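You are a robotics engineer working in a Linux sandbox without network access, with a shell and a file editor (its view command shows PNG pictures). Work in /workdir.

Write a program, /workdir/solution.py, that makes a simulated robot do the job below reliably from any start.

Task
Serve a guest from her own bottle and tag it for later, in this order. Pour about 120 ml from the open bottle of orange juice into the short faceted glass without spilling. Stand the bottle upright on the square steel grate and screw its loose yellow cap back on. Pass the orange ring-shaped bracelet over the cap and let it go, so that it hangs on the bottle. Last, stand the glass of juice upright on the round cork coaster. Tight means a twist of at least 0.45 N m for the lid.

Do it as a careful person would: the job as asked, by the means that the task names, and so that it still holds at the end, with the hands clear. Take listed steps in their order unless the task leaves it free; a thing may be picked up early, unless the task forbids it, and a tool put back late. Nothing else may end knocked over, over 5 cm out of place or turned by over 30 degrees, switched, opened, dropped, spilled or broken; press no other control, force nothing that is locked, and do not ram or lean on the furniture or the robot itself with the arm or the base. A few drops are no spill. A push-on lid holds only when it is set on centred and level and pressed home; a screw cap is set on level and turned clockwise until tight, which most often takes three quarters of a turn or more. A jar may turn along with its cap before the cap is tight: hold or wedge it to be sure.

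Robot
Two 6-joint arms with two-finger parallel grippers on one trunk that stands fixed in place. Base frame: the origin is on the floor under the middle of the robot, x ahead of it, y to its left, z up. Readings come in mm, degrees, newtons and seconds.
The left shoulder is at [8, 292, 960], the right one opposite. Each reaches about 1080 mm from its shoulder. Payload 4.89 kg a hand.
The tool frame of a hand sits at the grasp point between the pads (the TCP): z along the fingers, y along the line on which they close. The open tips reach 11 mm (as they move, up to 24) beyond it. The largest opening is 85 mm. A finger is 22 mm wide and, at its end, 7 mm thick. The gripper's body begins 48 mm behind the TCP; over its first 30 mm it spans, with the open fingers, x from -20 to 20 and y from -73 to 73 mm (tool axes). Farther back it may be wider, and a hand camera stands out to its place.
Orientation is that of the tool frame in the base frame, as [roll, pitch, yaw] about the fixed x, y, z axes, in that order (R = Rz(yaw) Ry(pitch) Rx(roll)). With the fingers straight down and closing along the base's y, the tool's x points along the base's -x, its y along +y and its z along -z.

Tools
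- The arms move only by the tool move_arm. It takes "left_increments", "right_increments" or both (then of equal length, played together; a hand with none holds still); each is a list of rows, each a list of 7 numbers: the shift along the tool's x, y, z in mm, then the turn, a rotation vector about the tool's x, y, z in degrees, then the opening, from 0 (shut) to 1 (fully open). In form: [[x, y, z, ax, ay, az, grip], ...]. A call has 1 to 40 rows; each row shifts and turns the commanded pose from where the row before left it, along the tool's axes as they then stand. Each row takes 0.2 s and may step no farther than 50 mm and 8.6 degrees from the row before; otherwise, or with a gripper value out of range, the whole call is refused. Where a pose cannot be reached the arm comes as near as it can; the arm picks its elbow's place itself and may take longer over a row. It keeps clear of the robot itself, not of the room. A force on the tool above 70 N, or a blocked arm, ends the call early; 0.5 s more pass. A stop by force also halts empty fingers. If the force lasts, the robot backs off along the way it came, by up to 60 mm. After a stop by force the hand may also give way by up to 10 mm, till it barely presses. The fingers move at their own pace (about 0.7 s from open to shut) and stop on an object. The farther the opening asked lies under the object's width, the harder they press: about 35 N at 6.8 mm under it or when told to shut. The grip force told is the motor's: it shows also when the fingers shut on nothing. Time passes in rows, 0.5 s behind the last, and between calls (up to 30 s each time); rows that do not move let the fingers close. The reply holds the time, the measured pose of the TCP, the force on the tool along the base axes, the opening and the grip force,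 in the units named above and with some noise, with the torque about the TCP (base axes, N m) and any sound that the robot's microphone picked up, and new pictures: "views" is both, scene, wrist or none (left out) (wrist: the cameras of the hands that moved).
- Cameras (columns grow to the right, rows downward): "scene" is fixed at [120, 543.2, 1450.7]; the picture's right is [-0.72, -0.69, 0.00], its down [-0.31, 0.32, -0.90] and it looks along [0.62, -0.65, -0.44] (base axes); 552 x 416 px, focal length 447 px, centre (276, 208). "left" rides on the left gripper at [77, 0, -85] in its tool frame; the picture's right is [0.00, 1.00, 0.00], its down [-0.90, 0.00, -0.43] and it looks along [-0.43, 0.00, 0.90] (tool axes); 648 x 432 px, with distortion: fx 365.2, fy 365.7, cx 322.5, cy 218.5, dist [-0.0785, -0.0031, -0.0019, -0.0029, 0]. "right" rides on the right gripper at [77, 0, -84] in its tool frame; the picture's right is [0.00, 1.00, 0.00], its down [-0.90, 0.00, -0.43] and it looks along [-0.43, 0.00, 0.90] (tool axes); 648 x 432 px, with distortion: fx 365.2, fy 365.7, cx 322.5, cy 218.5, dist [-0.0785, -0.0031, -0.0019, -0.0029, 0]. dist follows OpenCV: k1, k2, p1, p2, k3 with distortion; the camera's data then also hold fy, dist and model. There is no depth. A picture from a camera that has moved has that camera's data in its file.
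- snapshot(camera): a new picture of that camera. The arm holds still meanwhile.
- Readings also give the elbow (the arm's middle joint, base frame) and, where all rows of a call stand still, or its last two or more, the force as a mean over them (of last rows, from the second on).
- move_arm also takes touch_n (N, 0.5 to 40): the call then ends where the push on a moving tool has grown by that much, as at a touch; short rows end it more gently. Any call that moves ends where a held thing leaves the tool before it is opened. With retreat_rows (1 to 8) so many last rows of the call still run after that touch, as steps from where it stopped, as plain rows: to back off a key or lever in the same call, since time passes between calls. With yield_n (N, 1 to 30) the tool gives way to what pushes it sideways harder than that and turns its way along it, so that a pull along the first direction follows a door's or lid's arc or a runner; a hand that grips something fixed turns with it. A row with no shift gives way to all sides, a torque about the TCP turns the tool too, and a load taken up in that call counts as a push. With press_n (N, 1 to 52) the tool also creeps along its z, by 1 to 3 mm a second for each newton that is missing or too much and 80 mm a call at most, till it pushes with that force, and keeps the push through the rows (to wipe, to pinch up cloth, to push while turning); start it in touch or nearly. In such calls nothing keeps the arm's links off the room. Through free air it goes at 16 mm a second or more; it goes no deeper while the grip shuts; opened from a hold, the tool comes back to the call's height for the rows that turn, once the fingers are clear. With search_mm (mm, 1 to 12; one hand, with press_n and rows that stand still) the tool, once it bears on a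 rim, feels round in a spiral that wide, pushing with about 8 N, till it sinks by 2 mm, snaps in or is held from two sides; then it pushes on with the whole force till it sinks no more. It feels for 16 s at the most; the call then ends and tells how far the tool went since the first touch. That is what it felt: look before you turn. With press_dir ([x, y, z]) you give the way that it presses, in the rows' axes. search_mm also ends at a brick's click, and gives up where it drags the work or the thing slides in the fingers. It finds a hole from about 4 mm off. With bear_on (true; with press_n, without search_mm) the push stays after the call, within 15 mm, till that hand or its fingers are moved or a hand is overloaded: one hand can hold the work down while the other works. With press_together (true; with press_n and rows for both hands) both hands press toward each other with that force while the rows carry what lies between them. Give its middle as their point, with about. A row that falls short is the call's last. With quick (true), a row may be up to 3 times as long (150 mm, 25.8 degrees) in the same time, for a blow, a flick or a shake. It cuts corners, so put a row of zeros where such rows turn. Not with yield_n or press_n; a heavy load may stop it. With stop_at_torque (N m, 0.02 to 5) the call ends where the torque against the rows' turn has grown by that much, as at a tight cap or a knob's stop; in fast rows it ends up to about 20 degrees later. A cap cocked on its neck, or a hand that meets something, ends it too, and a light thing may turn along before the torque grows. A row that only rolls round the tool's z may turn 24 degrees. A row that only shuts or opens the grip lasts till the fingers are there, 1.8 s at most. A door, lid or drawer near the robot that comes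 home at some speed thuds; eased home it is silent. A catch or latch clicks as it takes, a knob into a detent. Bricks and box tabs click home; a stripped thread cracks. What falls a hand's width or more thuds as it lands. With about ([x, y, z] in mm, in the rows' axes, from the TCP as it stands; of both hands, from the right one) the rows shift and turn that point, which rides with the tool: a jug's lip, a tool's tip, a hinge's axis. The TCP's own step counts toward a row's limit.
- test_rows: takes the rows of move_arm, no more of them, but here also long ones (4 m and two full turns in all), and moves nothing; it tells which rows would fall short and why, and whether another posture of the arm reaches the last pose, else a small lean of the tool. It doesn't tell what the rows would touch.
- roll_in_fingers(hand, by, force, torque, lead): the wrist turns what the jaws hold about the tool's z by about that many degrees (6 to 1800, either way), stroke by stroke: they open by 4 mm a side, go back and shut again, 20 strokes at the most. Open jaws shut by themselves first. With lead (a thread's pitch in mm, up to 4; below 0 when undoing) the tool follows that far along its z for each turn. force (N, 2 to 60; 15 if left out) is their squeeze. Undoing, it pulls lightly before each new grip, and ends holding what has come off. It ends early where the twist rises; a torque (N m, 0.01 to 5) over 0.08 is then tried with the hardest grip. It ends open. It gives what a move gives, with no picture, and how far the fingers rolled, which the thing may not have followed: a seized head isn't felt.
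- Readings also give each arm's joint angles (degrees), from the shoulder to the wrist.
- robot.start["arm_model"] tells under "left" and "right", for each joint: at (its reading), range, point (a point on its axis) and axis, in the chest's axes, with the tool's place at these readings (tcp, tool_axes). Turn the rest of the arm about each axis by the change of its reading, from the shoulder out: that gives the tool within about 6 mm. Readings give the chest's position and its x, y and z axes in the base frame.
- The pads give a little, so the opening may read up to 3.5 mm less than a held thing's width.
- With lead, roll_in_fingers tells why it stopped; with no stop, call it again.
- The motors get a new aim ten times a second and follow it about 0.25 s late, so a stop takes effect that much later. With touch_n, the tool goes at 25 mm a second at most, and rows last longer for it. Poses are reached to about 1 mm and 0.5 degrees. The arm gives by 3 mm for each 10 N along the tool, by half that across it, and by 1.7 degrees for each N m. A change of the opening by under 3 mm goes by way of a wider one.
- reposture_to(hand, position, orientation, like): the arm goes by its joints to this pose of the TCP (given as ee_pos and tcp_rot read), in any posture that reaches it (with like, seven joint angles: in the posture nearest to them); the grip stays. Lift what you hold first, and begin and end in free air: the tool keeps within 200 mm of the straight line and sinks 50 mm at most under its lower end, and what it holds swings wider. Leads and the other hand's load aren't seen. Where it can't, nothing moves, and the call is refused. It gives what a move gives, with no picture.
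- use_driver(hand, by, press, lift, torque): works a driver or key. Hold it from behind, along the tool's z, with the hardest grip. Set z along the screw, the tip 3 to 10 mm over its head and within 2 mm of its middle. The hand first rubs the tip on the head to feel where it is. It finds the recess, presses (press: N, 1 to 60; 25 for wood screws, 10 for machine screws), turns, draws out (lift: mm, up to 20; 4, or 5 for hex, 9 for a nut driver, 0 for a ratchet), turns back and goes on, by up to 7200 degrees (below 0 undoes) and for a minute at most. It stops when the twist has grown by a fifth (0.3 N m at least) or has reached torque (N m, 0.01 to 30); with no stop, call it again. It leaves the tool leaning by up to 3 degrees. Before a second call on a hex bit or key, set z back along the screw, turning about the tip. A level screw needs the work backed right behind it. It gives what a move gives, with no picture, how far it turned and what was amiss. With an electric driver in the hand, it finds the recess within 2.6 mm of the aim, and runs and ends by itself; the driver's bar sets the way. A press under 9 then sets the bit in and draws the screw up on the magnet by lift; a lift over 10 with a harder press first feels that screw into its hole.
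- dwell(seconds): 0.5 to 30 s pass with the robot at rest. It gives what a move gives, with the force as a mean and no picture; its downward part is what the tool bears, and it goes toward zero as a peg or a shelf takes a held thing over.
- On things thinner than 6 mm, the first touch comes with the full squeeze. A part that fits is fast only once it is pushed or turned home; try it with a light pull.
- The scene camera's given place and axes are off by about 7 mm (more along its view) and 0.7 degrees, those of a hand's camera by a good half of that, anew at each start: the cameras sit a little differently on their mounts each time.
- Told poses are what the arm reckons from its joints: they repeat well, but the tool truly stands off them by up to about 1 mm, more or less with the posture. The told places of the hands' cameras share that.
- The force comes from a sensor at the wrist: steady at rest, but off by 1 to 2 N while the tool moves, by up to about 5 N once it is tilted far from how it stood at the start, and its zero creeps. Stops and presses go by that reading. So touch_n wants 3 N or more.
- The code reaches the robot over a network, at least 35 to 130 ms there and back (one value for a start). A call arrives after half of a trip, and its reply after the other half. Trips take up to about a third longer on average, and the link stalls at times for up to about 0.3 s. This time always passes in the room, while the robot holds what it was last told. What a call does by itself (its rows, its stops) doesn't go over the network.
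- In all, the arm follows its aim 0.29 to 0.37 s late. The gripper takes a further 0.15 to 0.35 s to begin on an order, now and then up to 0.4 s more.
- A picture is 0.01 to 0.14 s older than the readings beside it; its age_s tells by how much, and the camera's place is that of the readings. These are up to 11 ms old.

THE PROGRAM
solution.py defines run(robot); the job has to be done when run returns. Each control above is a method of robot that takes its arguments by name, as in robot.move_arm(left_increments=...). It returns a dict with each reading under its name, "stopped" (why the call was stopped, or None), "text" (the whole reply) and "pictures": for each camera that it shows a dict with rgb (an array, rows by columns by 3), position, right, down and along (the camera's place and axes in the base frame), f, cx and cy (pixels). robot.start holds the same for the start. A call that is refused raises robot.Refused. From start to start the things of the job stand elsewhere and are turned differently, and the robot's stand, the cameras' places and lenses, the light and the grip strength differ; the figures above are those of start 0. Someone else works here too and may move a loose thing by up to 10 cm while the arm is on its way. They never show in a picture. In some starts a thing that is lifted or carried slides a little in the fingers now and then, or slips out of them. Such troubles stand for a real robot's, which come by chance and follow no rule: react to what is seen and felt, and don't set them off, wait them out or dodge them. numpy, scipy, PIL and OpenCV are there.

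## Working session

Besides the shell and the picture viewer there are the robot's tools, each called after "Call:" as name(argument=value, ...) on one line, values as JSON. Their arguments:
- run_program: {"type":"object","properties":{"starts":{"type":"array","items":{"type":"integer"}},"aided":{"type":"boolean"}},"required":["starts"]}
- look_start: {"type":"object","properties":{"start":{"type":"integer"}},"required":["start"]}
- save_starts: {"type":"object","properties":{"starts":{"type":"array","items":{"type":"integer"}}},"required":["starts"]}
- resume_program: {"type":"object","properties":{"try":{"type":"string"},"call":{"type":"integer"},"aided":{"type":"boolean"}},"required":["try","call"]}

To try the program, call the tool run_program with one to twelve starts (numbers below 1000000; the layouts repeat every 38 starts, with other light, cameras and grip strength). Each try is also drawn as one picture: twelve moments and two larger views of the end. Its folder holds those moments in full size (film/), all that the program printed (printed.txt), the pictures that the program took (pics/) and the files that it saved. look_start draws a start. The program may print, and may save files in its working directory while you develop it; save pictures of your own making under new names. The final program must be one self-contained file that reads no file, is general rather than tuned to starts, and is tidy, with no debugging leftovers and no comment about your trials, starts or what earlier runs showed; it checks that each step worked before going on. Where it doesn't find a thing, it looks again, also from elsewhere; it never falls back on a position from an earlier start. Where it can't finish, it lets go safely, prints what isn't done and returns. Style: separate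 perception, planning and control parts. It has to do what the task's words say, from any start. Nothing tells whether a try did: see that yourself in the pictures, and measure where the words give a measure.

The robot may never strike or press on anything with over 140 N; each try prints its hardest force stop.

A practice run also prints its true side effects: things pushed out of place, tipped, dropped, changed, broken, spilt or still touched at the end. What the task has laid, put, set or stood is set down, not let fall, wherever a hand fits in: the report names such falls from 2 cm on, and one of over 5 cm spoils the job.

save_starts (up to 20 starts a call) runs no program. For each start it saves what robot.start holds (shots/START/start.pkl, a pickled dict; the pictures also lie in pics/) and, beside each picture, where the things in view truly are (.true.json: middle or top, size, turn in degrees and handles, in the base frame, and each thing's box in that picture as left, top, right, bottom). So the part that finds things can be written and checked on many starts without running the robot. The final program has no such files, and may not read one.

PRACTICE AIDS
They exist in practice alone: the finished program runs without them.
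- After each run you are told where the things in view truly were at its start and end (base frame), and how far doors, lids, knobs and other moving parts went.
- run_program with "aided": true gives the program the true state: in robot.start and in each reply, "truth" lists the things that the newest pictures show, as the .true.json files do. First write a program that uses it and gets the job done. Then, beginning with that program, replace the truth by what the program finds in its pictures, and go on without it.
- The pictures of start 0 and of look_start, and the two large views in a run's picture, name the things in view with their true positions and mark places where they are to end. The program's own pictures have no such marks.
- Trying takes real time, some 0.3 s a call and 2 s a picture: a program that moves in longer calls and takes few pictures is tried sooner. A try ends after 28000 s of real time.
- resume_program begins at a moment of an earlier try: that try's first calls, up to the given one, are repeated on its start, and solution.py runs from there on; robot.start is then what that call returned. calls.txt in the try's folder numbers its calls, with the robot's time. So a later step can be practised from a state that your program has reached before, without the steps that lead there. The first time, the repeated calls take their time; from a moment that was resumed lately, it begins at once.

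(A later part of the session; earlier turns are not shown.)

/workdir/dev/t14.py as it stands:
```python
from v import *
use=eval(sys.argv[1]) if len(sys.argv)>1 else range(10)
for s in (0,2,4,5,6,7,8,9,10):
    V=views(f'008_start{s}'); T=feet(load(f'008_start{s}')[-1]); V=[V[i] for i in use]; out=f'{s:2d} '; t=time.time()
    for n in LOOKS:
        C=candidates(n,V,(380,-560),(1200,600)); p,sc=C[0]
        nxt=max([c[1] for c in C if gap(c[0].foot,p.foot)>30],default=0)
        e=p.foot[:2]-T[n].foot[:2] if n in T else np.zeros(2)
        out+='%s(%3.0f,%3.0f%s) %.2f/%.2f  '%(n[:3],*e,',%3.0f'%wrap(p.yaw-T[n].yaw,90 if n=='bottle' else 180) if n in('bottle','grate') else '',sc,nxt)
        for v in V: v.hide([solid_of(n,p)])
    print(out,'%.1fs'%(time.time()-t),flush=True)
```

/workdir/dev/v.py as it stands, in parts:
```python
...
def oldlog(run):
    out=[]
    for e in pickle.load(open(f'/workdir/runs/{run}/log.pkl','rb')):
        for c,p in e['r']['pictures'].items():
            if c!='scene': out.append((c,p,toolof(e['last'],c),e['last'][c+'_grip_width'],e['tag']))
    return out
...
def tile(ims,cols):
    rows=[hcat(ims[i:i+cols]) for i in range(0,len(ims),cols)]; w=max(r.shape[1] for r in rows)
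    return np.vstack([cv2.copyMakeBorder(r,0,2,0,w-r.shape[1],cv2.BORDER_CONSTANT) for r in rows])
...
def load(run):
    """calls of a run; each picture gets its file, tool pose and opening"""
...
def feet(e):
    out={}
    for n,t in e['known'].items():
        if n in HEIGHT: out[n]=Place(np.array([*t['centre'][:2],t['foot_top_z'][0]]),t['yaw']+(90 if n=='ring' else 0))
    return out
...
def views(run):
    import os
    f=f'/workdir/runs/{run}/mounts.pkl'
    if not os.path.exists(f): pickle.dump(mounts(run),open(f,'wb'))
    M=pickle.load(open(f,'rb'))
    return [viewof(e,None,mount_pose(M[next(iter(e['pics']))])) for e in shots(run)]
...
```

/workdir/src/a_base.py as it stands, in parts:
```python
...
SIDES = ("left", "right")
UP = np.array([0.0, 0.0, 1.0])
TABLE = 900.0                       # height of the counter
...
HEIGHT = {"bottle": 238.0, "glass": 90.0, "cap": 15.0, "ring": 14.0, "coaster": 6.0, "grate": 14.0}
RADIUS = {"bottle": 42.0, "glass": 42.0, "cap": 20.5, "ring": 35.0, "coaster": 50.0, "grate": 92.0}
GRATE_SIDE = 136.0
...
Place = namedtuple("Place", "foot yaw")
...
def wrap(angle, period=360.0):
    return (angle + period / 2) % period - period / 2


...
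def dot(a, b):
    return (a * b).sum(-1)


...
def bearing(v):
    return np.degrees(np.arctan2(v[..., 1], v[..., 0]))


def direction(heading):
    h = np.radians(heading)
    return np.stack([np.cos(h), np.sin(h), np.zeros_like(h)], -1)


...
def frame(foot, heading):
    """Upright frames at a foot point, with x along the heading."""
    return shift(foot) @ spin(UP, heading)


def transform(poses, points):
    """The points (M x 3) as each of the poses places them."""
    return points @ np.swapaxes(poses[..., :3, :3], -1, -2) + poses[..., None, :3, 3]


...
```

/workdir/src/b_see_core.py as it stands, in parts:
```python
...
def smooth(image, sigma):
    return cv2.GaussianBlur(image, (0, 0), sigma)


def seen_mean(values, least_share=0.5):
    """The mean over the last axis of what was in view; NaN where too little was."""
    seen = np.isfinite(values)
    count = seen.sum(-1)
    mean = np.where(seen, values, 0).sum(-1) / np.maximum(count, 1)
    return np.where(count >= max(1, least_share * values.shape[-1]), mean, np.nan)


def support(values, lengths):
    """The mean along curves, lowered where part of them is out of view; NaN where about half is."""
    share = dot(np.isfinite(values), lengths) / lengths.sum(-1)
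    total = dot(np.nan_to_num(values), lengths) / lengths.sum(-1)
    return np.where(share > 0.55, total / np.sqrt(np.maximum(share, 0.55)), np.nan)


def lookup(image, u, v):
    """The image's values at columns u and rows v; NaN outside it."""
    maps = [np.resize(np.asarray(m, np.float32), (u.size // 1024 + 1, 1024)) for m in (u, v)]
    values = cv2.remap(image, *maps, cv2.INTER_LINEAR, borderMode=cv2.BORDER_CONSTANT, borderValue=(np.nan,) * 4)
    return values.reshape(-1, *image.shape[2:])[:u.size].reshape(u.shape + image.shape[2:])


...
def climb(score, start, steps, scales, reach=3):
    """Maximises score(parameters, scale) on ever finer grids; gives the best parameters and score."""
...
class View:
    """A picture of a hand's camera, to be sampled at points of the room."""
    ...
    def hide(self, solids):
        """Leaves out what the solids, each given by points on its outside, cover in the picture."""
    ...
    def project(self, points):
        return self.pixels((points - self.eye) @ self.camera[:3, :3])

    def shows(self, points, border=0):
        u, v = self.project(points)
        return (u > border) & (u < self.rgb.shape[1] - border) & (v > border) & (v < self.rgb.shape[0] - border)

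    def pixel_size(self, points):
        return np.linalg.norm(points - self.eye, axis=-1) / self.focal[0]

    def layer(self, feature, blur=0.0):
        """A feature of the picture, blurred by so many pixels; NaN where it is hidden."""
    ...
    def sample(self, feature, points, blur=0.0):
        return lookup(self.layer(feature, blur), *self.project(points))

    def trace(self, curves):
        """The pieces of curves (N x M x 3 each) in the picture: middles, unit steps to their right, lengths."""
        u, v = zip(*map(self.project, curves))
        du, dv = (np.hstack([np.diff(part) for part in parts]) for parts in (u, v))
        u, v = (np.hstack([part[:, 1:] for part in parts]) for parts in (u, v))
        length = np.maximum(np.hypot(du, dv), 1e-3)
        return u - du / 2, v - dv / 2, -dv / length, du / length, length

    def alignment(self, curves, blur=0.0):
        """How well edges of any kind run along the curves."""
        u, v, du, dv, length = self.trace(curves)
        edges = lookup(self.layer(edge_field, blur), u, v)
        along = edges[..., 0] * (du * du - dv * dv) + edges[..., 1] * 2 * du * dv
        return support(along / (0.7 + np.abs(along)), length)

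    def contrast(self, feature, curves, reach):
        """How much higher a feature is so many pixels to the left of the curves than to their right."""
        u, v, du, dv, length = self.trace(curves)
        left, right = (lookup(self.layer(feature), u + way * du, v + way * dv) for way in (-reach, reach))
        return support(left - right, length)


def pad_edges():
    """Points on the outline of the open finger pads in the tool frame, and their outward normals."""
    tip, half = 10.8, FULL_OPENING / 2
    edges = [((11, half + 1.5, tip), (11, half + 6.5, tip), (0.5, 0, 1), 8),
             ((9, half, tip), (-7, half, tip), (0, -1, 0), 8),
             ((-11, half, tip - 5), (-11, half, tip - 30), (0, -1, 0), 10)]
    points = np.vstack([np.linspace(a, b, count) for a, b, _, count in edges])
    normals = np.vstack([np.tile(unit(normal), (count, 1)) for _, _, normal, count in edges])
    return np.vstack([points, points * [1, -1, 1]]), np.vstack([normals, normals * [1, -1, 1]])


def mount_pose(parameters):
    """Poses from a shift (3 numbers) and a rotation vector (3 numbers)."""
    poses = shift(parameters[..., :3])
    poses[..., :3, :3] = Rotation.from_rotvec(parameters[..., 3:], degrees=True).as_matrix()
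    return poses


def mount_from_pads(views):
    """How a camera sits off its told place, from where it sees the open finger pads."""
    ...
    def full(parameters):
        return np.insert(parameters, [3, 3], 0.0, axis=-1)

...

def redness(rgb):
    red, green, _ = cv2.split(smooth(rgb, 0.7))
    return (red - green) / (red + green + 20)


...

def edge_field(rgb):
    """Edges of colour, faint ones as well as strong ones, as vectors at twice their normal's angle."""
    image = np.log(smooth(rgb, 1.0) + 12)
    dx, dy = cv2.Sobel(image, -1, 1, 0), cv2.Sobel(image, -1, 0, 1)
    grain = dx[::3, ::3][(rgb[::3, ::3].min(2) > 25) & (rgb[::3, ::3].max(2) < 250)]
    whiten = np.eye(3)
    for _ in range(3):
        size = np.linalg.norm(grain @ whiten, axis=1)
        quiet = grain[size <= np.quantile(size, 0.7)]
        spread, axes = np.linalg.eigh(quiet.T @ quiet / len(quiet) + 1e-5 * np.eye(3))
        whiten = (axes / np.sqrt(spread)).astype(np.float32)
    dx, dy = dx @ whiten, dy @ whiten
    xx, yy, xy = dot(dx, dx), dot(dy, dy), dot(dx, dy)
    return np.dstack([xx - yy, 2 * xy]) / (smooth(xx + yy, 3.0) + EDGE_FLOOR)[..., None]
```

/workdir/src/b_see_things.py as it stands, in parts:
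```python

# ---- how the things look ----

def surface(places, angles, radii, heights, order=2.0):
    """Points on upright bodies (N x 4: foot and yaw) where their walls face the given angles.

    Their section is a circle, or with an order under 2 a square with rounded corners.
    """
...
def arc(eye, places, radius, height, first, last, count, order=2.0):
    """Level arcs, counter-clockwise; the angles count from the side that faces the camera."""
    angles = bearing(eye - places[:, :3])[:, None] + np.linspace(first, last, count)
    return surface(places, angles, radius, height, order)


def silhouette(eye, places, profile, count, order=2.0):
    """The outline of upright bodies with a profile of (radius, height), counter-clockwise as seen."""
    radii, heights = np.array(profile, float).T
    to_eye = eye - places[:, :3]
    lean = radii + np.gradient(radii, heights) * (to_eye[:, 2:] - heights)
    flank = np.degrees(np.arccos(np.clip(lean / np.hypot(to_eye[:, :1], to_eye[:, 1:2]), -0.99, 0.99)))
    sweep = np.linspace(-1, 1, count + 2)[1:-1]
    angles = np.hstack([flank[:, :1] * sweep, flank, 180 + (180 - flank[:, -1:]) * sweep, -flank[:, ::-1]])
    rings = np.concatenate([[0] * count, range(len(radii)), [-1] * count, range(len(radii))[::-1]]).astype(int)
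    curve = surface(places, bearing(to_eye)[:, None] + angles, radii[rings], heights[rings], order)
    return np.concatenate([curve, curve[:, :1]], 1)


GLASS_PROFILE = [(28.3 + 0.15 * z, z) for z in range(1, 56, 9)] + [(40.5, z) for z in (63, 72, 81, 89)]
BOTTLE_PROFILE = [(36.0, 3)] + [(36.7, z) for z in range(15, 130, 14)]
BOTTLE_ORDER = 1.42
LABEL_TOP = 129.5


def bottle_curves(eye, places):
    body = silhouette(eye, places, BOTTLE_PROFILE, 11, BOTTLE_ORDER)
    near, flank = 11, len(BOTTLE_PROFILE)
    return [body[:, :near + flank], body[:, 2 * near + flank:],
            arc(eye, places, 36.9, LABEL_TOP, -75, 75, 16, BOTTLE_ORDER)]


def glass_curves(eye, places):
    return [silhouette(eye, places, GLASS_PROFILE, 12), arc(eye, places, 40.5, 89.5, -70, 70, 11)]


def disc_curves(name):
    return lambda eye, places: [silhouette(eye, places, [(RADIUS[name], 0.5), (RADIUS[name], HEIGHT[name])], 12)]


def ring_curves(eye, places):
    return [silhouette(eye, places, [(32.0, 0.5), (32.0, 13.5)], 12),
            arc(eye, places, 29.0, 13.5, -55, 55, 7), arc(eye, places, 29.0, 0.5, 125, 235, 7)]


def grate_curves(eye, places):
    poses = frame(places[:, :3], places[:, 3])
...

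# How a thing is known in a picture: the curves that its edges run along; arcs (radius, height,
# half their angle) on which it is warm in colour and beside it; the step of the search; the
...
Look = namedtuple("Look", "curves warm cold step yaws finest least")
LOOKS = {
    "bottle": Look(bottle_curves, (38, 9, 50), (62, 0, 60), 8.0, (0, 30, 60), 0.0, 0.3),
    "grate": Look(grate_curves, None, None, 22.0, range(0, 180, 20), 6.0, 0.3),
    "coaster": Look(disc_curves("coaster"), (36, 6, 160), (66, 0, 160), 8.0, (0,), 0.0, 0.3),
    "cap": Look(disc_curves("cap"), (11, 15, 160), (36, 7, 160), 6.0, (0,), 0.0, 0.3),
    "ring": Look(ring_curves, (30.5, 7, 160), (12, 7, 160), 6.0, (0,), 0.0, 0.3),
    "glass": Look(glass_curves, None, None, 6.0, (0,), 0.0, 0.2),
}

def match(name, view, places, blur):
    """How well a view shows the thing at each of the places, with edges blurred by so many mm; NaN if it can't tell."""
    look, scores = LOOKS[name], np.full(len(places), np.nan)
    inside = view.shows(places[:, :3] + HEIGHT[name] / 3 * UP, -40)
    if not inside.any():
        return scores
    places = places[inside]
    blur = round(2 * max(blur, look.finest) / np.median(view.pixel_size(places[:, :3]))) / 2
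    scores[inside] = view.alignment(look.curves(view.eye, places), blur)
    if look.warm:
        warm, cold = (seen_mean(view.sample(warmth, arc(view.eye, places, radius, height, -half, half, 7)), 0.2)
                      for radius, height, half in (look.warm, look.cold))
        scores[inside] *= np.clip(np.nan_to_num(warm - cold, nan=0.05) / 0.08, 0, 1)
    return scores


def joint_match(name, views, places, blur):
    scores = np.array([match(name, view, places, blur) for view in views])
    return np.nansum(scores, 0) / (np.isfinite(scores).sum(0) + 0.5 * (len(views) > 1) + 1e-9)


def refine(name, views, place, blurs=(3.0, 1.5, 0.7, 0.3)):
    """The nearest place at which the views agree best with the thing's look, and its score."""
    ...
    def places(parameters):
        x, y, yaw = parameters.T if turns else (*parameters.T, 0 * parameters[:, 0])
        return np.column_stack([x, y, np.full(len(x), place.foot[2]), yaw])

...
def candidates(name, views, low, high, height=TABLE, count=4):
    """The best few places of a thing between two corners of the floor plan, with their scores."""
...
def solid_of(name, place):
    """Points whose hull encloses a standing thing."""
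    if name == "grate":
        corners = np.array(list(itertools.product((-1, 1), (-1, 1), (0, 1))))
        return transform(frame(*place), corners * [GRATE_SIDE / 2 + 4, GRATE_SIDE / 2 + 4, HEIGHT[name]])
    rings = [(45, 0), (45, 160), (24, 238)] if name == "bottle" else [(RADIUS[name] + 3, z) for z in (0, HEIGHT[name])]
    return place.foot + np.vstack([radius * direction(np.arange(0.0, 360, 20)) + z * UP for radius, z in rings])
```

```bash
cd /workdir; python - <<'E'
p='src/b_see_core.py'; s=open(p).read()
a=s.index('    def trace(self'); b=s.index('def pad_edges')
s=s[:a]+'''    def trace(self, curves):
        """The pieces of curves (N x M x 3) in the picture: middles, unit steps to their right, lengths."""
        u, v = self.project(curves)
        du, dv = np.diff(u), np.diff(v)
        length = np.maximum(np.hypot(du, dv), 1e-3)
        return u[:, 1:] - du / 2, v[:, 1:] - dv / 2, -dv / length, du / length, length

    def alignment(self, parts, blur=0.0):
        """How well edges of any kind run along every part of an outline; NaN if about half is out of view."""
        seen = whole = logarithm = 0.0
        for curves in parts:
            u, v, du, dv, length = self.trace(curves)
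            edges = lookup(self.layer(edge_field, blur), u, v)
            along = edges[..., 0] * (du * du - dv * dv) + edges[..., 1] * 2 * du * dv
            visible = dot(np.isfinite(along), length)
            mean = dot(np.nan_to_num(along / (0.7 + np.abs(along))), length) / np.maximum(visible, 1e-3)
            logarithm += visible * np.log(np.maximum(mean, 0) + 0.04)
            seen, whole = seen + visible, whole + length.sum(1)
        score = (np.exp(logarithm / np.maximum(seen, 1e-3)) - 0.04) * np.sqrt(seen / whole)
        return np.where(seen > 0.5 * whole, score, np.nan)

    def contrast(self, feature, curves, reach):
        """How much higher a feature is so many pixels to the left of each piece of the curves than to its right."""
        u, v, du, dv, _ = self.trace(curves)
        left, right = (lookup(self.layer(feature), u + way * du, v + way * dv) for way in (-reach, reach))
        return left - right


'''+s[b:]
a=s.index('def support('); b=s.index('def lookup(')
s=s[:a]+s[b:]
open(p,'w').write(s)
p='src/b_see_things.py'; s=open(p).read()
a=s.index('def silhouette('); b=s.index('# How a thing is known')
s=s[:a]+'''def silhouette(eye, places, profile, count, order=2.0):
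    """The outline of upright bodies with a profile of (radius, height), counter-clockwise as seen.

    It comes in two parts: down the left flank, round the foot and up the right; and round the top.
    """
    radii, heights = np.array(profile, float).T
    to_eye = eye - places[:, :3]
    lean = radii + np.gradient(radii, heights) * (to_eye[:, 2:] - heights)
    flank = np.degrees(np.arccos(np.clip(lean / np.hypot(to_eye[:, :1], to_eye[:, 1:2]), -0.99, 0.99)))
    sweep, facing = np.linspace(-1, 1, count + 2), bearing(to_eye)[:, None]
    rings = [*range(len(radii))[::-1], *[0] * count, *range(len(radii))]
    lower = facing + np.hstack([-flank[:, ::-1], flank[:, :1] * sweep[1:-1], flank])
    upper = facing + 180 + (180 - flank[:, -1:]) * sweep
    return [surface(places, lower, radii[rings], heights[rings], order),
            surface(places, upper, radii[-1], heights[-1], order)]


def inner_radius(height):
    """Of the glass, at a height over its foot."""
    return np.interp(height, (GLASS_FLOOR, 56, 62, 90), (26.8, 33.7, 38.5, 39.3))


def juice_volume(level):
    heights = np.linspace(GLASS_FLOOR, max(level, GLASS_FLOOR), 50)
    return math.pi * np.mean(inner_radius(heights) ** 2) * (heights[-1] - GLASS_FLOOR) / 1000


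def juice_curves(eye, places, level):
    return silhouette(eye, places, [(inner_radius(z), z) for z in np.linspace(GLASS_FLOOR, level, 6)], 12)


def rim_curves(eye, places):
    return [arc(eye, places, 40.5, 89.5, 75, 285, 15), arc(eye, places, 40.5, 89.5, -75, 75, 11)]


def glass_curves(eye, places):
    cone = [(28.3 + 0.15 * z, z) for z in range(1, 56, 9)]
    return silhouette(eye, places, cone, 10)[:1] + rim_curves(eye, places)


def served_glass_curves(eye, places):
    return juice_curves(eye, places, 50.0)[:1] + rim_curves(eye, places)


def bottle_curves(eye, places):
    body = [(36.0, 3)] + [(36.7, z) for z in range(15, 130, 14)]
    label_top = arc(eye, places, 36.9, 129.5, -75, 75, 16, BOTTLE_ORDER)
    return silhouette(eye, places, body, 13, BOTTLE_ORDER)[:1] + [label_top]


def disc_curves(name):
    return lambda eye, places: silhouette(eye, places, [(RADIUS[name], 0.5), (RADIUS[name], HEIGHT[name])], 12)


def ring_curves(eye, places):
    hole = [arc(eye, places, 29.0, 13.5, -55, 55, 7), arc(eye, places, 29.0, 0.5, 125, 235, 7)]
    return silhouette(eye, places, [(32.0, 0.5), (32.0, 13.5)], 12) + hole


def grate_curves(eye, places):
    """Lines along its bars."""
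    poses, span = frame(places[:, :3], places[:, 3]), np.linspace(-GRATE_SIDE / 2, GRATE_SIDE / 2, 9)
    return [transform(poses, np.array([(x, 0.93 * y, HEIGHT["grate"]) for x in span])) for y in span[::2]]


'''+s[b:]
s=s.replace('''# ---- how the things look ----
''','''# ---- how the things look ----

GLASS_FLOOR = 10.0                  # height of the bottom inside the glass
BOTTLE_ORDER = 1.42                 # how square the bottle is; see surface()

''')
s=s.replace('''    "glass": Look(glass_curves, None, None, 6.0, (0,), 0.0, 0.2),
''','''    "glass": Look(glass_curves, None, None, 6.0, (0,), 0.0, 0.17),
    "served glass": Look(served_glass_curves, (26, 25, 50), (55, 0, 90), 6.0, (0,), 0.0, 0.2),
''')
s=s.replace("view.shows(places[:, :3] + HEIGHT[name] / 3 * UP, -40)","view.shows(places[:, :3] + 20 * UP, -60)")
open(p,'w').write(s)
E
cd dev; sed -i 's/for n in LOOKS:/for n in list(LOOKS)[:6]:/' t14.py; python t14.py "(0,1,2,3,5,6,7,8)"; grep -v "^  err" ../runs/006_start2/printed.txt | cut -c1-150 | tail -45
```

```text
 0 bot(  2,  1, -2) 0.50/0.21  gra(  0,  0, 89) 0.44/0.24  coa(  0,  0) 0.60/0.15  cap(  0,  1) 0.51/0.22  rin(  2,  3) 0.52/0.11  gla(  0, -1) 0.28/0.20   7.2s
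 2 bot( -0, -2,  3) 0.50/0.38  gra( -4, -1,-89) 0.43/0.00  coa( -1, -2) 0.58/0.19  cap( -4, -0) 0.50/0.21  rin( -6, -2) 0.48/0.13  gla( -4,  1) 0.31/0.16   6.6s
 4 bot(  2, -1,  4) 0.49/0.24  gra( -2, -4,-89) 0.39/0.24  coa( -1,  1) 0.60/0.19  cap( -0, -0) 0.45/0.21  rin(  2, -1) 0.49/0.08  gla(  2, -0) 0.25/0.16   6.9s
 5 bot(  3, -2,  3) 0.49/0.23  gra( -1,  0,-89) 0.42/0.30  coa(  0,  1) 0.64/0.19  cap( -1, -1) 0.56/0.37  rin(  1, -0) 0.59/0.10  gla(  2, -0) 0.33/0.17   6.8s
 6 bot(  3, -2,  2) 0.45/0.21  gra(  1, -3,-89) 0.40/0.27  coa(  2, -1) 0.60/0.22  cap(  1, -3) 0.48/0.18  rin( -1, -5) 0.46/0.16  gla(  3, -2) 0.28/0.14   6.9s
 7 bot(  4,  2,  6) 0.50/0.28  gra( -6,  9,-89) 0.40/0.25  coa( -6, -0) 0.59/0.19  cap( -4,  0) 0.45/0.28  rin( -1, -0) 0.52/0.12  gla( -2, -2) 0.20/0.19   6.7s
 8 bot(  2,  0,  0) 0.47/0.17  gra(  5,  2,-90) 0.41/0.26  coa( -1,  0) 0.58/0.17  cap( -0, -0) 0.47/0.20  rin(  1, -2) 0.55/0.11  gla(  1,  2) 0.33/0.15   6.9s
 9 bot(  1,  2,  5) 0.40/0.17  gra( -4, -2,-90) 0.41/0.00  coa( -1, -1) 0.62/0.23  cap( -2, -1) 0.46/0.23  rin( -2, -2) 0.58/0.13  gla( -4, -2) 0.23/0.14   6.8s
10 bot(  2, -0, -6) 0.47/0.25  gra( -1, -0, 89) 0.38/0.00  coa(  0, -1) 0.54/0.15  cap(  0, -1) 0.50/0.16  rin( -1, -3) 0.54/0.10  gla( -4, -1) 0.23/0.21   6.4s
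hand left 0 73.2 42.4 None
    bottle {'centre': [719.0, -157.0, 1030.0], 'size': [74.0, 74.0, 233.0], 'yaw': -54.0, 'tilt': 0, 'foot_top_z': [914.0, 1147.0]}
posture [-6.86  5.42 75.94 81.35 90.   -6.86] [-6.9, 5.6, 0.0, 75.7, 81.2, 89.9, -6.9] 37.6 None
hand right 60 60.4 0.0 None
hand right 0 40.5 42.0 None
(array([-0.8,  0.2,  0.8]), array([-0.01, -0.11, -0.02]))
stopped stopped in row 12 (right hand): the force on the tool changed by as much as was asked; the commanded pose now lies on the row's line, as far a
[ 718.9 -157.  1163.4] (array([-0.5,  0.2,  0.7]), array([ 0.09, -0.09,  0.  ]))
0 [ 718.7 -157.  1163.2] (array([ 0.9,  0.7, 10.3]), array([0.11, 0.03, 0.04])) -119.1 40.5 None [ 0.09  0.01 -0.29] []
1 [ 718.7 -157.  1163. ] (array([0.6, 0.8, 8.1]), array([-0.05,  0.09,  0.04])) -99.3 40.5 None [-0.01  0.12 -0.37] []
2 [ 718.7 -157.  1162.5] (array([2. , 1. , 7.6]), array([0.08, 0.1 , 0.02])) -79.2 40.5 None [ 0.08  0.05 -0.19] []
3 [ 718.9 -157.  1162.3] (array([0.1, 0.6, 7.3]), array([ 0.07, -0.09,  0.04])) -59.1 40.5 None [ 0.02  0.03 -0.43] []
4 [ 718.9 -157.  1162.1] (array([-0.4,  0.4,  6.9]), array([ 0.13, -0.2 ,  0.04])) -39.3 40.5 None [ 0.1   0.1  -0.29] []
5 [ 719.2 -156.9 1162.1] (array([0.3, 0.4, 7.9]), array([ 0.12, -0.1 ,  0.03])) -19.2 40.5 None [ 0.03  0.05 -0.43] []
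6 [ 719.2 -156.9 1161.9] (array([0.6, 0.3, 7.6]), array([ 0.18, -0.13,  0.05])) 0.9 40.5 None [ 0.13  0.1  -0.28] []
7 [ 719.1 -157.  1161.6] (array([0.7, 0.5, 7.4]), array([ 0.15, -0.14,  0.03])) 20.8 40.5 None [ 0.04  0.08 -0.42] []
8 [ 718.8 -157.1 1161.5] (array([0.2, 0.3, 7.8]), array([ 0.13, -0.15,  0.05])) 40.7 40.5 None [ 0.08  0.17 -0.26] []
9 [ 718.8 -157.1 1161.3] (array([-0.5,  0. ,  7.8]), array([ 0.18, -0.22,  0.05])) 60.6 40.5 None [ 0.08  0.12 -0.26] []
10 [ 718.7 -157.1 1161.1] (array([-0.1, -0.1,  8.3]), array([ 0.2 , -0.16,  0.04])) 80.8 40.5 None [ 0.02  0.08 -0.4 ] []
11 [ 718.8 -157.  1160.7] (array([0.4, 1. , 7.8]), array([ 0.12, -0.07,  0.04])) 100.9 40.5 None [ 0.1   0.13 -0.42] []
12 [ 718.5 -157.1 1160.5] (array([0.3, 0.7, 7.8]), array([-0.07, -0.09,  0.59])) 119.9 40.5 None [ 0.11  0.08 -0.8 ] []
13 [ 718.4 -157.2 1160.3] (array([1.1, 0.2, 6.5]), array([-0.03,  0.04,  0.91])) 139.1 40.1 None [ 0.09  0.07 -1.13] []
14 [ 718.1 -157.5 1159.4] (array([-1.6,  1. ,  5.7]), array([-0.14, -0.03,  0.92])) 159.3 40.5 None [ 0.13  0.16 -1.28] []
time: 70.3
left_ee_pos: [717.1, -156.9, 1008.2]
left_tcp_rot: [-161.6, -89.5, -75.1]
left_ft_force: [2.7, -2.0, 0.8]
left_torque: [0.13, 0.16, -1.28]
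left_grip_width: 73.2
left_grasp_force: 42.3
left_joint angles: [23.5, 41.0, 0.0, 74.9, 25.3, -56.8, -0.5]
left_elbow: [313.1, 302.0, 1281.0]
right_ee_pos: [718.1, -157.5, 1159.4]
right_tcp_rot: [-179.9, 0.0, 31.6]
right_ft_force: [-1.6, 1.0, 5.7]
right_torque: [-0.14, -0.03, 0.92]
right_grip_width: 40.5
right_grasp_force: 42.2
right_joint angles: [10.8, 29.7, 0.0, 49.7, 79.3, 89.9, 159.3]
right_elbow: [266.0, -374.0, 1328.9]
right joints allow a turn about the tool's z of: [10.0, -330.0]
chest position: [-0.1, 0.0, 960.1]
chest axes: [[1.0, 0.0, 0.0002], [0.0, 1.0, 0.0], [-0.0002, 0.0, 1.0]]
    bottle {'centre': [719.0, -157.0, 1030.0], 'size': [74.0, 74.0, 233.0], 'yaw': -56.0, 'tilt': 0, 'foot_top_z': [914.0, 1147.0]}
    lid {'centre': [719.0, -157.0, 1143.0], 'size': [41.0, 41.0, 15.0], 'yaw': 128.0, 'tilt': 0, 'foot_top_z': [1135.0, 1151.0]}
```

```bash
cd /workdir/dev; cat > t15.py <<'E'
from v import *
for s in (0,4,7,9,10):
    V=views(f'008_start{s}'); T=feet(load(f'008_start{s}')[-1]); V=[V[i] for i in (0,1,2,3,5,6,7,8)]
    for n in T:
        if n!='glass':
            for v in V: v.hide([solid_of(n,T[n])])
    C=candidates('glass',V,(380,-560),(1200,600))
    print(s,T['glass'].foot[:2])
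    for p,sc in C[:3]: print('    ',p.foot[:2],round(sc,2),np.array([match('glass',v,np.r_[p.foot,0][None],0.3)[0] for v in V]),np.array([refine('glass',[v],p)[1] for v in V]))
E
python t15.py; cat ../src/b_see_things.py | sed -n 95,175p
```

```text
0 [988. 198.]
     [988.45 196.56] 0.28 [ nan 0.22 0.37 0.34  nan  nan  nan 0.33] [0.   0.39 0.41 0.39 0.   0.   0.   0.34]
     [1210.33  522.1 ] 0.2 [nan nan nan 0.3 nan nan nan nan] [0.  0.  0.  0.3 0.  0.  0.  0. ]
     [ 379.16 -204.74] 0.18 [ nan  nan  nan  nan 0.26  nan  nan  nan] [0.   0.   0.   0.   0.25 0.   0.   0.  ]
4 [1044.  177.]
     [1045.72  176.95] 0.25 [ nan 0.23 0.42 0.24  nan  nan 0.32 0.18] [0.   0.31 0.49 0.44 0.   0.   0.37 0.37]
     [ 388.57 -136.1 ] 0.16 [ nan  nan  nan  nan 0.24  nan  nan  nan] [0.   0.   0.   0.   0.24 0.   0.   0.  ]
     [ 627.1  -252.46] 0.15 [ nan  nan  nan  nan  nan 0.23  nan  nan] [0.   0.   0.   0.   0.13 0.24 0.   0.14]
7 [1085.  275.]
     [1083.26  272.67] 0.2 [ nan 0.27 0.28 0.06  nan  nan  nan 0.31] [0.   0.39 0.43 0.44 0.   0.   0.   0.44]
     [ 379.23 -205.16] 0.19 [ nan  nan  nan  nan 0.28  nan  nan  nan] [0.   0.   0.   0.   0.28 0.   0.   0.  ]
     [ 470.28 -552.18] 0.18 [ nan  nan  nan  nan 0.27  nan  nan  nan] [0.   0.   0.   0.   0.27 0.   0.   0.  ]
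9 [866.  39.]
     [862.38  36.5 ] 0.23 [0.17  nan 0.33 0.21  nan  nan 0.33 0.22] [0.3  0.03 0.34 0.38 0.   0.22 0.39 0.42]
     [ 440.49 -284.  ] 0.14 [ nan  nan  nan  nan 0.21  nan  nan  nan] [0.   0.   0.   0.   0.21 0.   0.   0.  ]
     [ 503.5  -475.81] 0.13 [ nan  nan  nan  nan 0.19  nan  nan  nan] [0.   0.   0.   0.   0.19 0.   0.   0.  ]
10 [563. 254.]
     [559.14 252.66] 0.23 [0.3  0.28  nan  nan  nan  nan  nan  nan] [0.31 0.33 0.   0.   0.   0.   0.   0.  ]
     [1167.14  479.75] 0.21 [ nan  nan  nan 0.32  nan  nan  nan  nan] [0.   0.   0.01 0.32 0.   0.   0.   0.  ]
     [ 716.21 -168.74] 0.17 [ nan  nan  nan  nan  nan 0.23  nan 0.21] [0.05 0.   0.   0.   0.02 0.21 0.   0.22]
# How a thing is known in a picture: the curves that its edges run along; arcs (radius, height,
# half their angle) on which it is warm in colour and beside it; the step of the search; the
# yaws that look different; the finest blur that its edges are matched at; the least score.
Look = namedtuple("Look", "curves warm cold step yaws finest least")
LOOKS = {
    "bottle": Look(bottle_curves, (38, 9, 50), (62, 0, 60), 8.0, (0, 30, 60), 0.0, 0.3),
    "grate": Look(grate_curves, None, None, 22.0, range(0, 180, 20), 6.0, 0.3),
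    "coaster": Look(disc_curves("coaster"), (36, 6, 160), (66, 0, 160), 8.0, (0,), 0.0, 0.3),
    "cap": Look(disc_curves("cap"), (11, 15, 160), (36, 7, 160), 6.0, (0,), 0.0, 0.3),
    "ring": Look(ring_curves, (30.5, 7, 160), (12, 7, 160), 6.0, (0,), 0.0, 0.3),
    "glass": Look(glass_curves, None, None, 6.0, (0,), 0.0, 0.17),
    "served glass": Look(served_glass_curves, (26, 25, 50), (55, 0, 90), 6.0, (0,), 0.0, 0.2),
}


def match(name, view, places, blur):
    """How well a view shows the thing at each of the places, with edges blurred by so many mm; NaN if it can't tell."""
    look, scores = LOOKS[name], np.full(len(places), np.nan)
    inside = view.shows(places[:, :3] + 20 * UP, -60)
    if not inside.any():
        return scores
    places = places[inside]
    blur = round(2 * max(blur, look.finest) / np.median(view.pixel_size(places[:, :3]))) / 2
    scores[inside] = view.alignment(look.curves(view.eye, places), blur)
    if look.warm:
        warm, cold = (seen_mean(view.sample(warmth, arc(view.eye, places, radius, height, -half, half, 7)), 0.2)
                      for radius, height, half in (look.warm, look.cold))
        scores[inside] *= np.clip(np.nan_to_num(warm - cold, nan=0.05) / 0.08, 0, 1)
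    return scores


def joint_match(name, views, places, blur):
    scores = np.array([match(name, view, places, blur) for view in views])
    return np.nansum(scores, 0) / (np.isfinite(scores).sum(0) + 0.5 * (len(views) > 1) + 1e-9)


def refine(name, views, place, blurs=(3.0, 1.5, 0.7, 0.3)):
    """The nearest place at which the views agree best with the thing's look, and its score."""
    turns = len(LOOKS[name].yaws) > 1

    def places(parameters):
        x, y, yaw = parameters.T if turns else (*parameters.T, 0 * parameters[:, 0])
        return np.column_stack([x, y, np.full(len(x), place.foot[2]), yaw])

    start = [*place.foot[:2], place.yaw][:2 + turns]
    best, score = climb(lambda parameters, blur: joint_match(name, views, places(parameters), blur),
                        start, (0.7, 0.7, 2.0)[:len(start)], blurs)
    return Place(np.array([*best[:2], place.foot[2]]), best[2] if turns else place.yaw), score


def candidates(name, views, low, high, height=TABLE, count=4):
    """The best few places of a thing between two corners of the floor plan, with their scores."""
    look = LOOKS[name]
    xs, ys = (np.arange(a, b + look.step, look.step) for a, b in zip(low, high))
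    places = np.array(np.meshgrid(xs, ys, [height], look.yaws)).reshape(4, -1).T
    scores, found = joint_match(name, views, places, look.step / 2), []
    for _ in range(count):
        best = places[scores.argmax()]
        found.append(refine(name, views, Place(best[:3], best[3])))
        scores[np.linalg.norm(places[:, :2] - best[:2], axis=1) < 25] = -np.inf
    return sorted(found, key=lambda candidate: -candidate[1])


def solid_of(name, place):
    """Points whose hull encloses a standing thing."""
    if name == "grate":
        corners = np.array(list(itertools.product((-1, 1), (-1, 1), (0, 1))))
        return transform(frame(*place), corners * [GRATE_SIDE / 2 + 4, GRATE_SIDE / 2 + 4, HEIGHT[name]])
    rings = [(45, 0), (45, 160), (24, 238)] if name == "bottle" else [(RADIUS[name] + 3, z) for z in (0, HEIGHT[name])]
    return place.foot + np.vstack([radius * direction(np.arange(0.0, 360, 20)) + z * UP for radius, z in rings])
```

```bash
cd /workdir; python - <<'E'
p='src/b_see_things.py'; s=open(p).read()
a=s.index('def joint_match'); b=s.index('def solid_of')
s=s[:a]+'''def joint_match(name, views, places, blur):
    """The mean match of the views that can tell, counting for less the fewer of them there are."""
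    scores = np.array([match(name, view, places, blur) for view in views])
    return np.nansum(scores, 0) / (np.isfinite(scores).sum(0) + 1) * (2 if len(views) == 1 else 1)


def refine(name, views, place):
    """The nearest place at which the views agree best with the thing's look, and its score."""
    turns = len(LOOKS[name].yaws) > 1

    def places(parameters):
        x, y, yaw = parameters.T if turns else (*parameters.T, 0 * parameters[:, 0])
        return np.column_stack([x, y, np.full(len(x), place.foot[2]), yaw])

    start = [*place.foot[:2], place.yaw][:2 + turns]
    best, score = climb(lambda parameters, blur: joint_match(name, views, places(parameters), blur),
                        start, (0.7, 0.7, 2.0)[:len(start)], (3.0, 1.5, 0.7, 0.3))
    return Place(np.array([*best[:2], place.foot[2]]), best[2] if turns else place.yaw), score


def search(name, views, low, high, height=TABLE):
    """The best place of a thing between two corners of the floor plan, and its score."""
    look = LOOKS[name]
    xs, ys = (np.arange(a, b + look.step, look.step) for a, b in zip(low, high))
    places = np.array(np.meshgrid(xs, ys, [height], look.yaws)).reshape(4, -1).T
    scores, found = joint_match(name, views, places, look.step / 2), []
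    for _ in range(3):
        best = places[scores.argmax()]
        found.append(refine(name, views, Place(best[:3], best[3])))
        scores[np.linalg.norm(places[:, :2] - best[:2], axis=1) < 25] = -np.inf
    return max(found, key=lambda candidate: candidate[1])


def locate(name, view, known):
    """Where one view shows a thing that is at, or within a hand's width of, its known place; or None."""
    stayed = refine(name, [view], known)
    moved = search(name, [view], known.foot[:2] - 125, known.foot[:2] + 125, known.foot[2])
    place, score = moved if moved[1] > 1.1 * stayed[1] else stayed
    return place if score >= LOOKS[name].least else None


def chip_yaw(views, foot):
    """The side of the bracelet on which its black chip sits."""
    angles, dark = np.arange(0.0, 360.0, 5.0), []
    for view in views:
        points = foot + 33 * direction(angles[:, None] + (-10, -5, 0, 5, 10)) + 11 * UP
        light = view.sample(red_light, points).mean(1)
        if np.isfinite(light).any():
            dark.append((np.nanmedian(light) - light) / view.pixel_size(foot))
    return angles[np.nansum(dark, 0).argmax()] if dark else 0.0


def juice_in_glass(view, foot):
    """How many ml a view from the side shows in the glass."""
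    def outline_contrast(places, level, reach):
        lower, top = (view.contrast(warmth, part, reach) for part in juice_curves(view.eye, places, level))
        return seen_mean(np.clip(lower, -0.3, 0.3)), seen_mean(np.clip(top[:, 2:-2], -0.3, 0.3))

    def best_level(place, levels, reach):
        scores = np.nan_to_num([sum(outline_contrast(place, level, reach))[0] for level in levels])
        return levels[scores.argmax()], scores.max()

    def at(parameters):
        return np.column_stack([parameters, np.tile((foot[2], 0.0), (len(parameters), 1))])

    place = at(foot[None, :2])
    level, score = best_level(place, np.arange(GLASS_FLOOR + 1, 88.0, 1.0), 4.0)
    if score < 0.15:
        return 0.0
    best, _ = climb(lambda parameters, scale: outline_contrast(at(parameters), level, 1 + 2 * scale)[0],
                    foot[:2], (1.0, 1.0), (1.0, 0.3))
    levels = np.arange(max(level - 5, GLASS_FLOOR + 0.2), level + 5, 0.25)
    return juice_volume(best_level(at(best[None]), levels, 1.5)[0])


'''+s[b:]
s=s.replace('def solid_of(name, place):\n    """Points whose hull encloses a standing thing."""','def solid_of(name, pose):\n    """Points whose hull encloses a thing."""')
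s=s.replace('return transform(frame(*place), corners *','return transform(pose, corners *')
s=s.replace('return place.foot + np.vstack([radius * direction(np.arange(0.0, 360, 20)) + z * UP for radius, z in rings])','return transform(pose, np.vstack([radius * direction(np.arange(0.0, 360, 20)) + z * UP for radius, z in rings]))')
open(p,'w').write(s)
p='src/b_see_core.py'; s=open(p).read()
a=s.index('def redness'); b=s.index('def edge_field')
s=s[:a]+'''def red_light(rgb):
    return np.log(smooth(rgb[..., 0], 0.7) + 10)


'''+s[b:]
open(p,'w').write(s)
E
cd dev; cat >> v.py <<'E'
def brightness(rgb): return np.log(smooth(rgb[..., 0] + rgb[..., 1], 0.6) + 20)
E
cat > t14.py <<'E'
from v import *
for s in (0,2,4,5,6,7,8,9,10):
    V=views(f'008_start{s}'); T=feet(load(f'008_start{s}')[-1]); V=[V[i] for i in (0,1,2,3,5,6,7,8)]
    print(s,round(wrap(chip_yaw(V,refine('ring',V,T['ring'])[0].foot)-T['ring'].yaw)),end='; ')
L=oldlog('004_start2')+oldlog('007_start2')
M={c:mount_from_pads([View(p,T,w) for cc,p,T,w,_ in L if cc==c and w>84.5]) for c in SIDES}
V=[View(p,T,w,mount_pose(M[c])) for c,p,T,w,_ in L if c=='left']
g=locate('glass',V[1],Place(np.array([940,-90,900.]),0)); print(g,refine('glass',[V[1]],g)[1])
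t=time.time(); print([round(juice_in_glass(v,g.foot),1) for v in V[9:19]],time.time()-t)
print([ (refine('served glass',[V[i]],g)) for i in (14,15,16)])
E
python t14.py
```

```text
0 168; 2 171; 4 172; 5 177; 6 -164; 7 -164; 8 -169; 9 172; 10 -171; Place(foot=array([ 948.75, -101.34,  900.  ]), yaw=0) 0.34385398030281067
[0.0, 0.0, 0.0, 0.0, np.float64(27.0), np.float64(59.6), np.float64(112.0), np.float64(166.0), np.float64(237.7), np.float64(236.5)] 0.38425588607788086
[(Place(foot=array([944.76, -97.56, 900.  ]), yaw=0), np.float64(0.33401766419410706)), (Place(foot=array([945.67, -97.98, 900.  ]), yaw=0), np.float64(0.37980687618255615)), (Place(foot=array([944.62, -97.35, 900.  ]), yaw=0), np.float64(0.353143572807312))]
```

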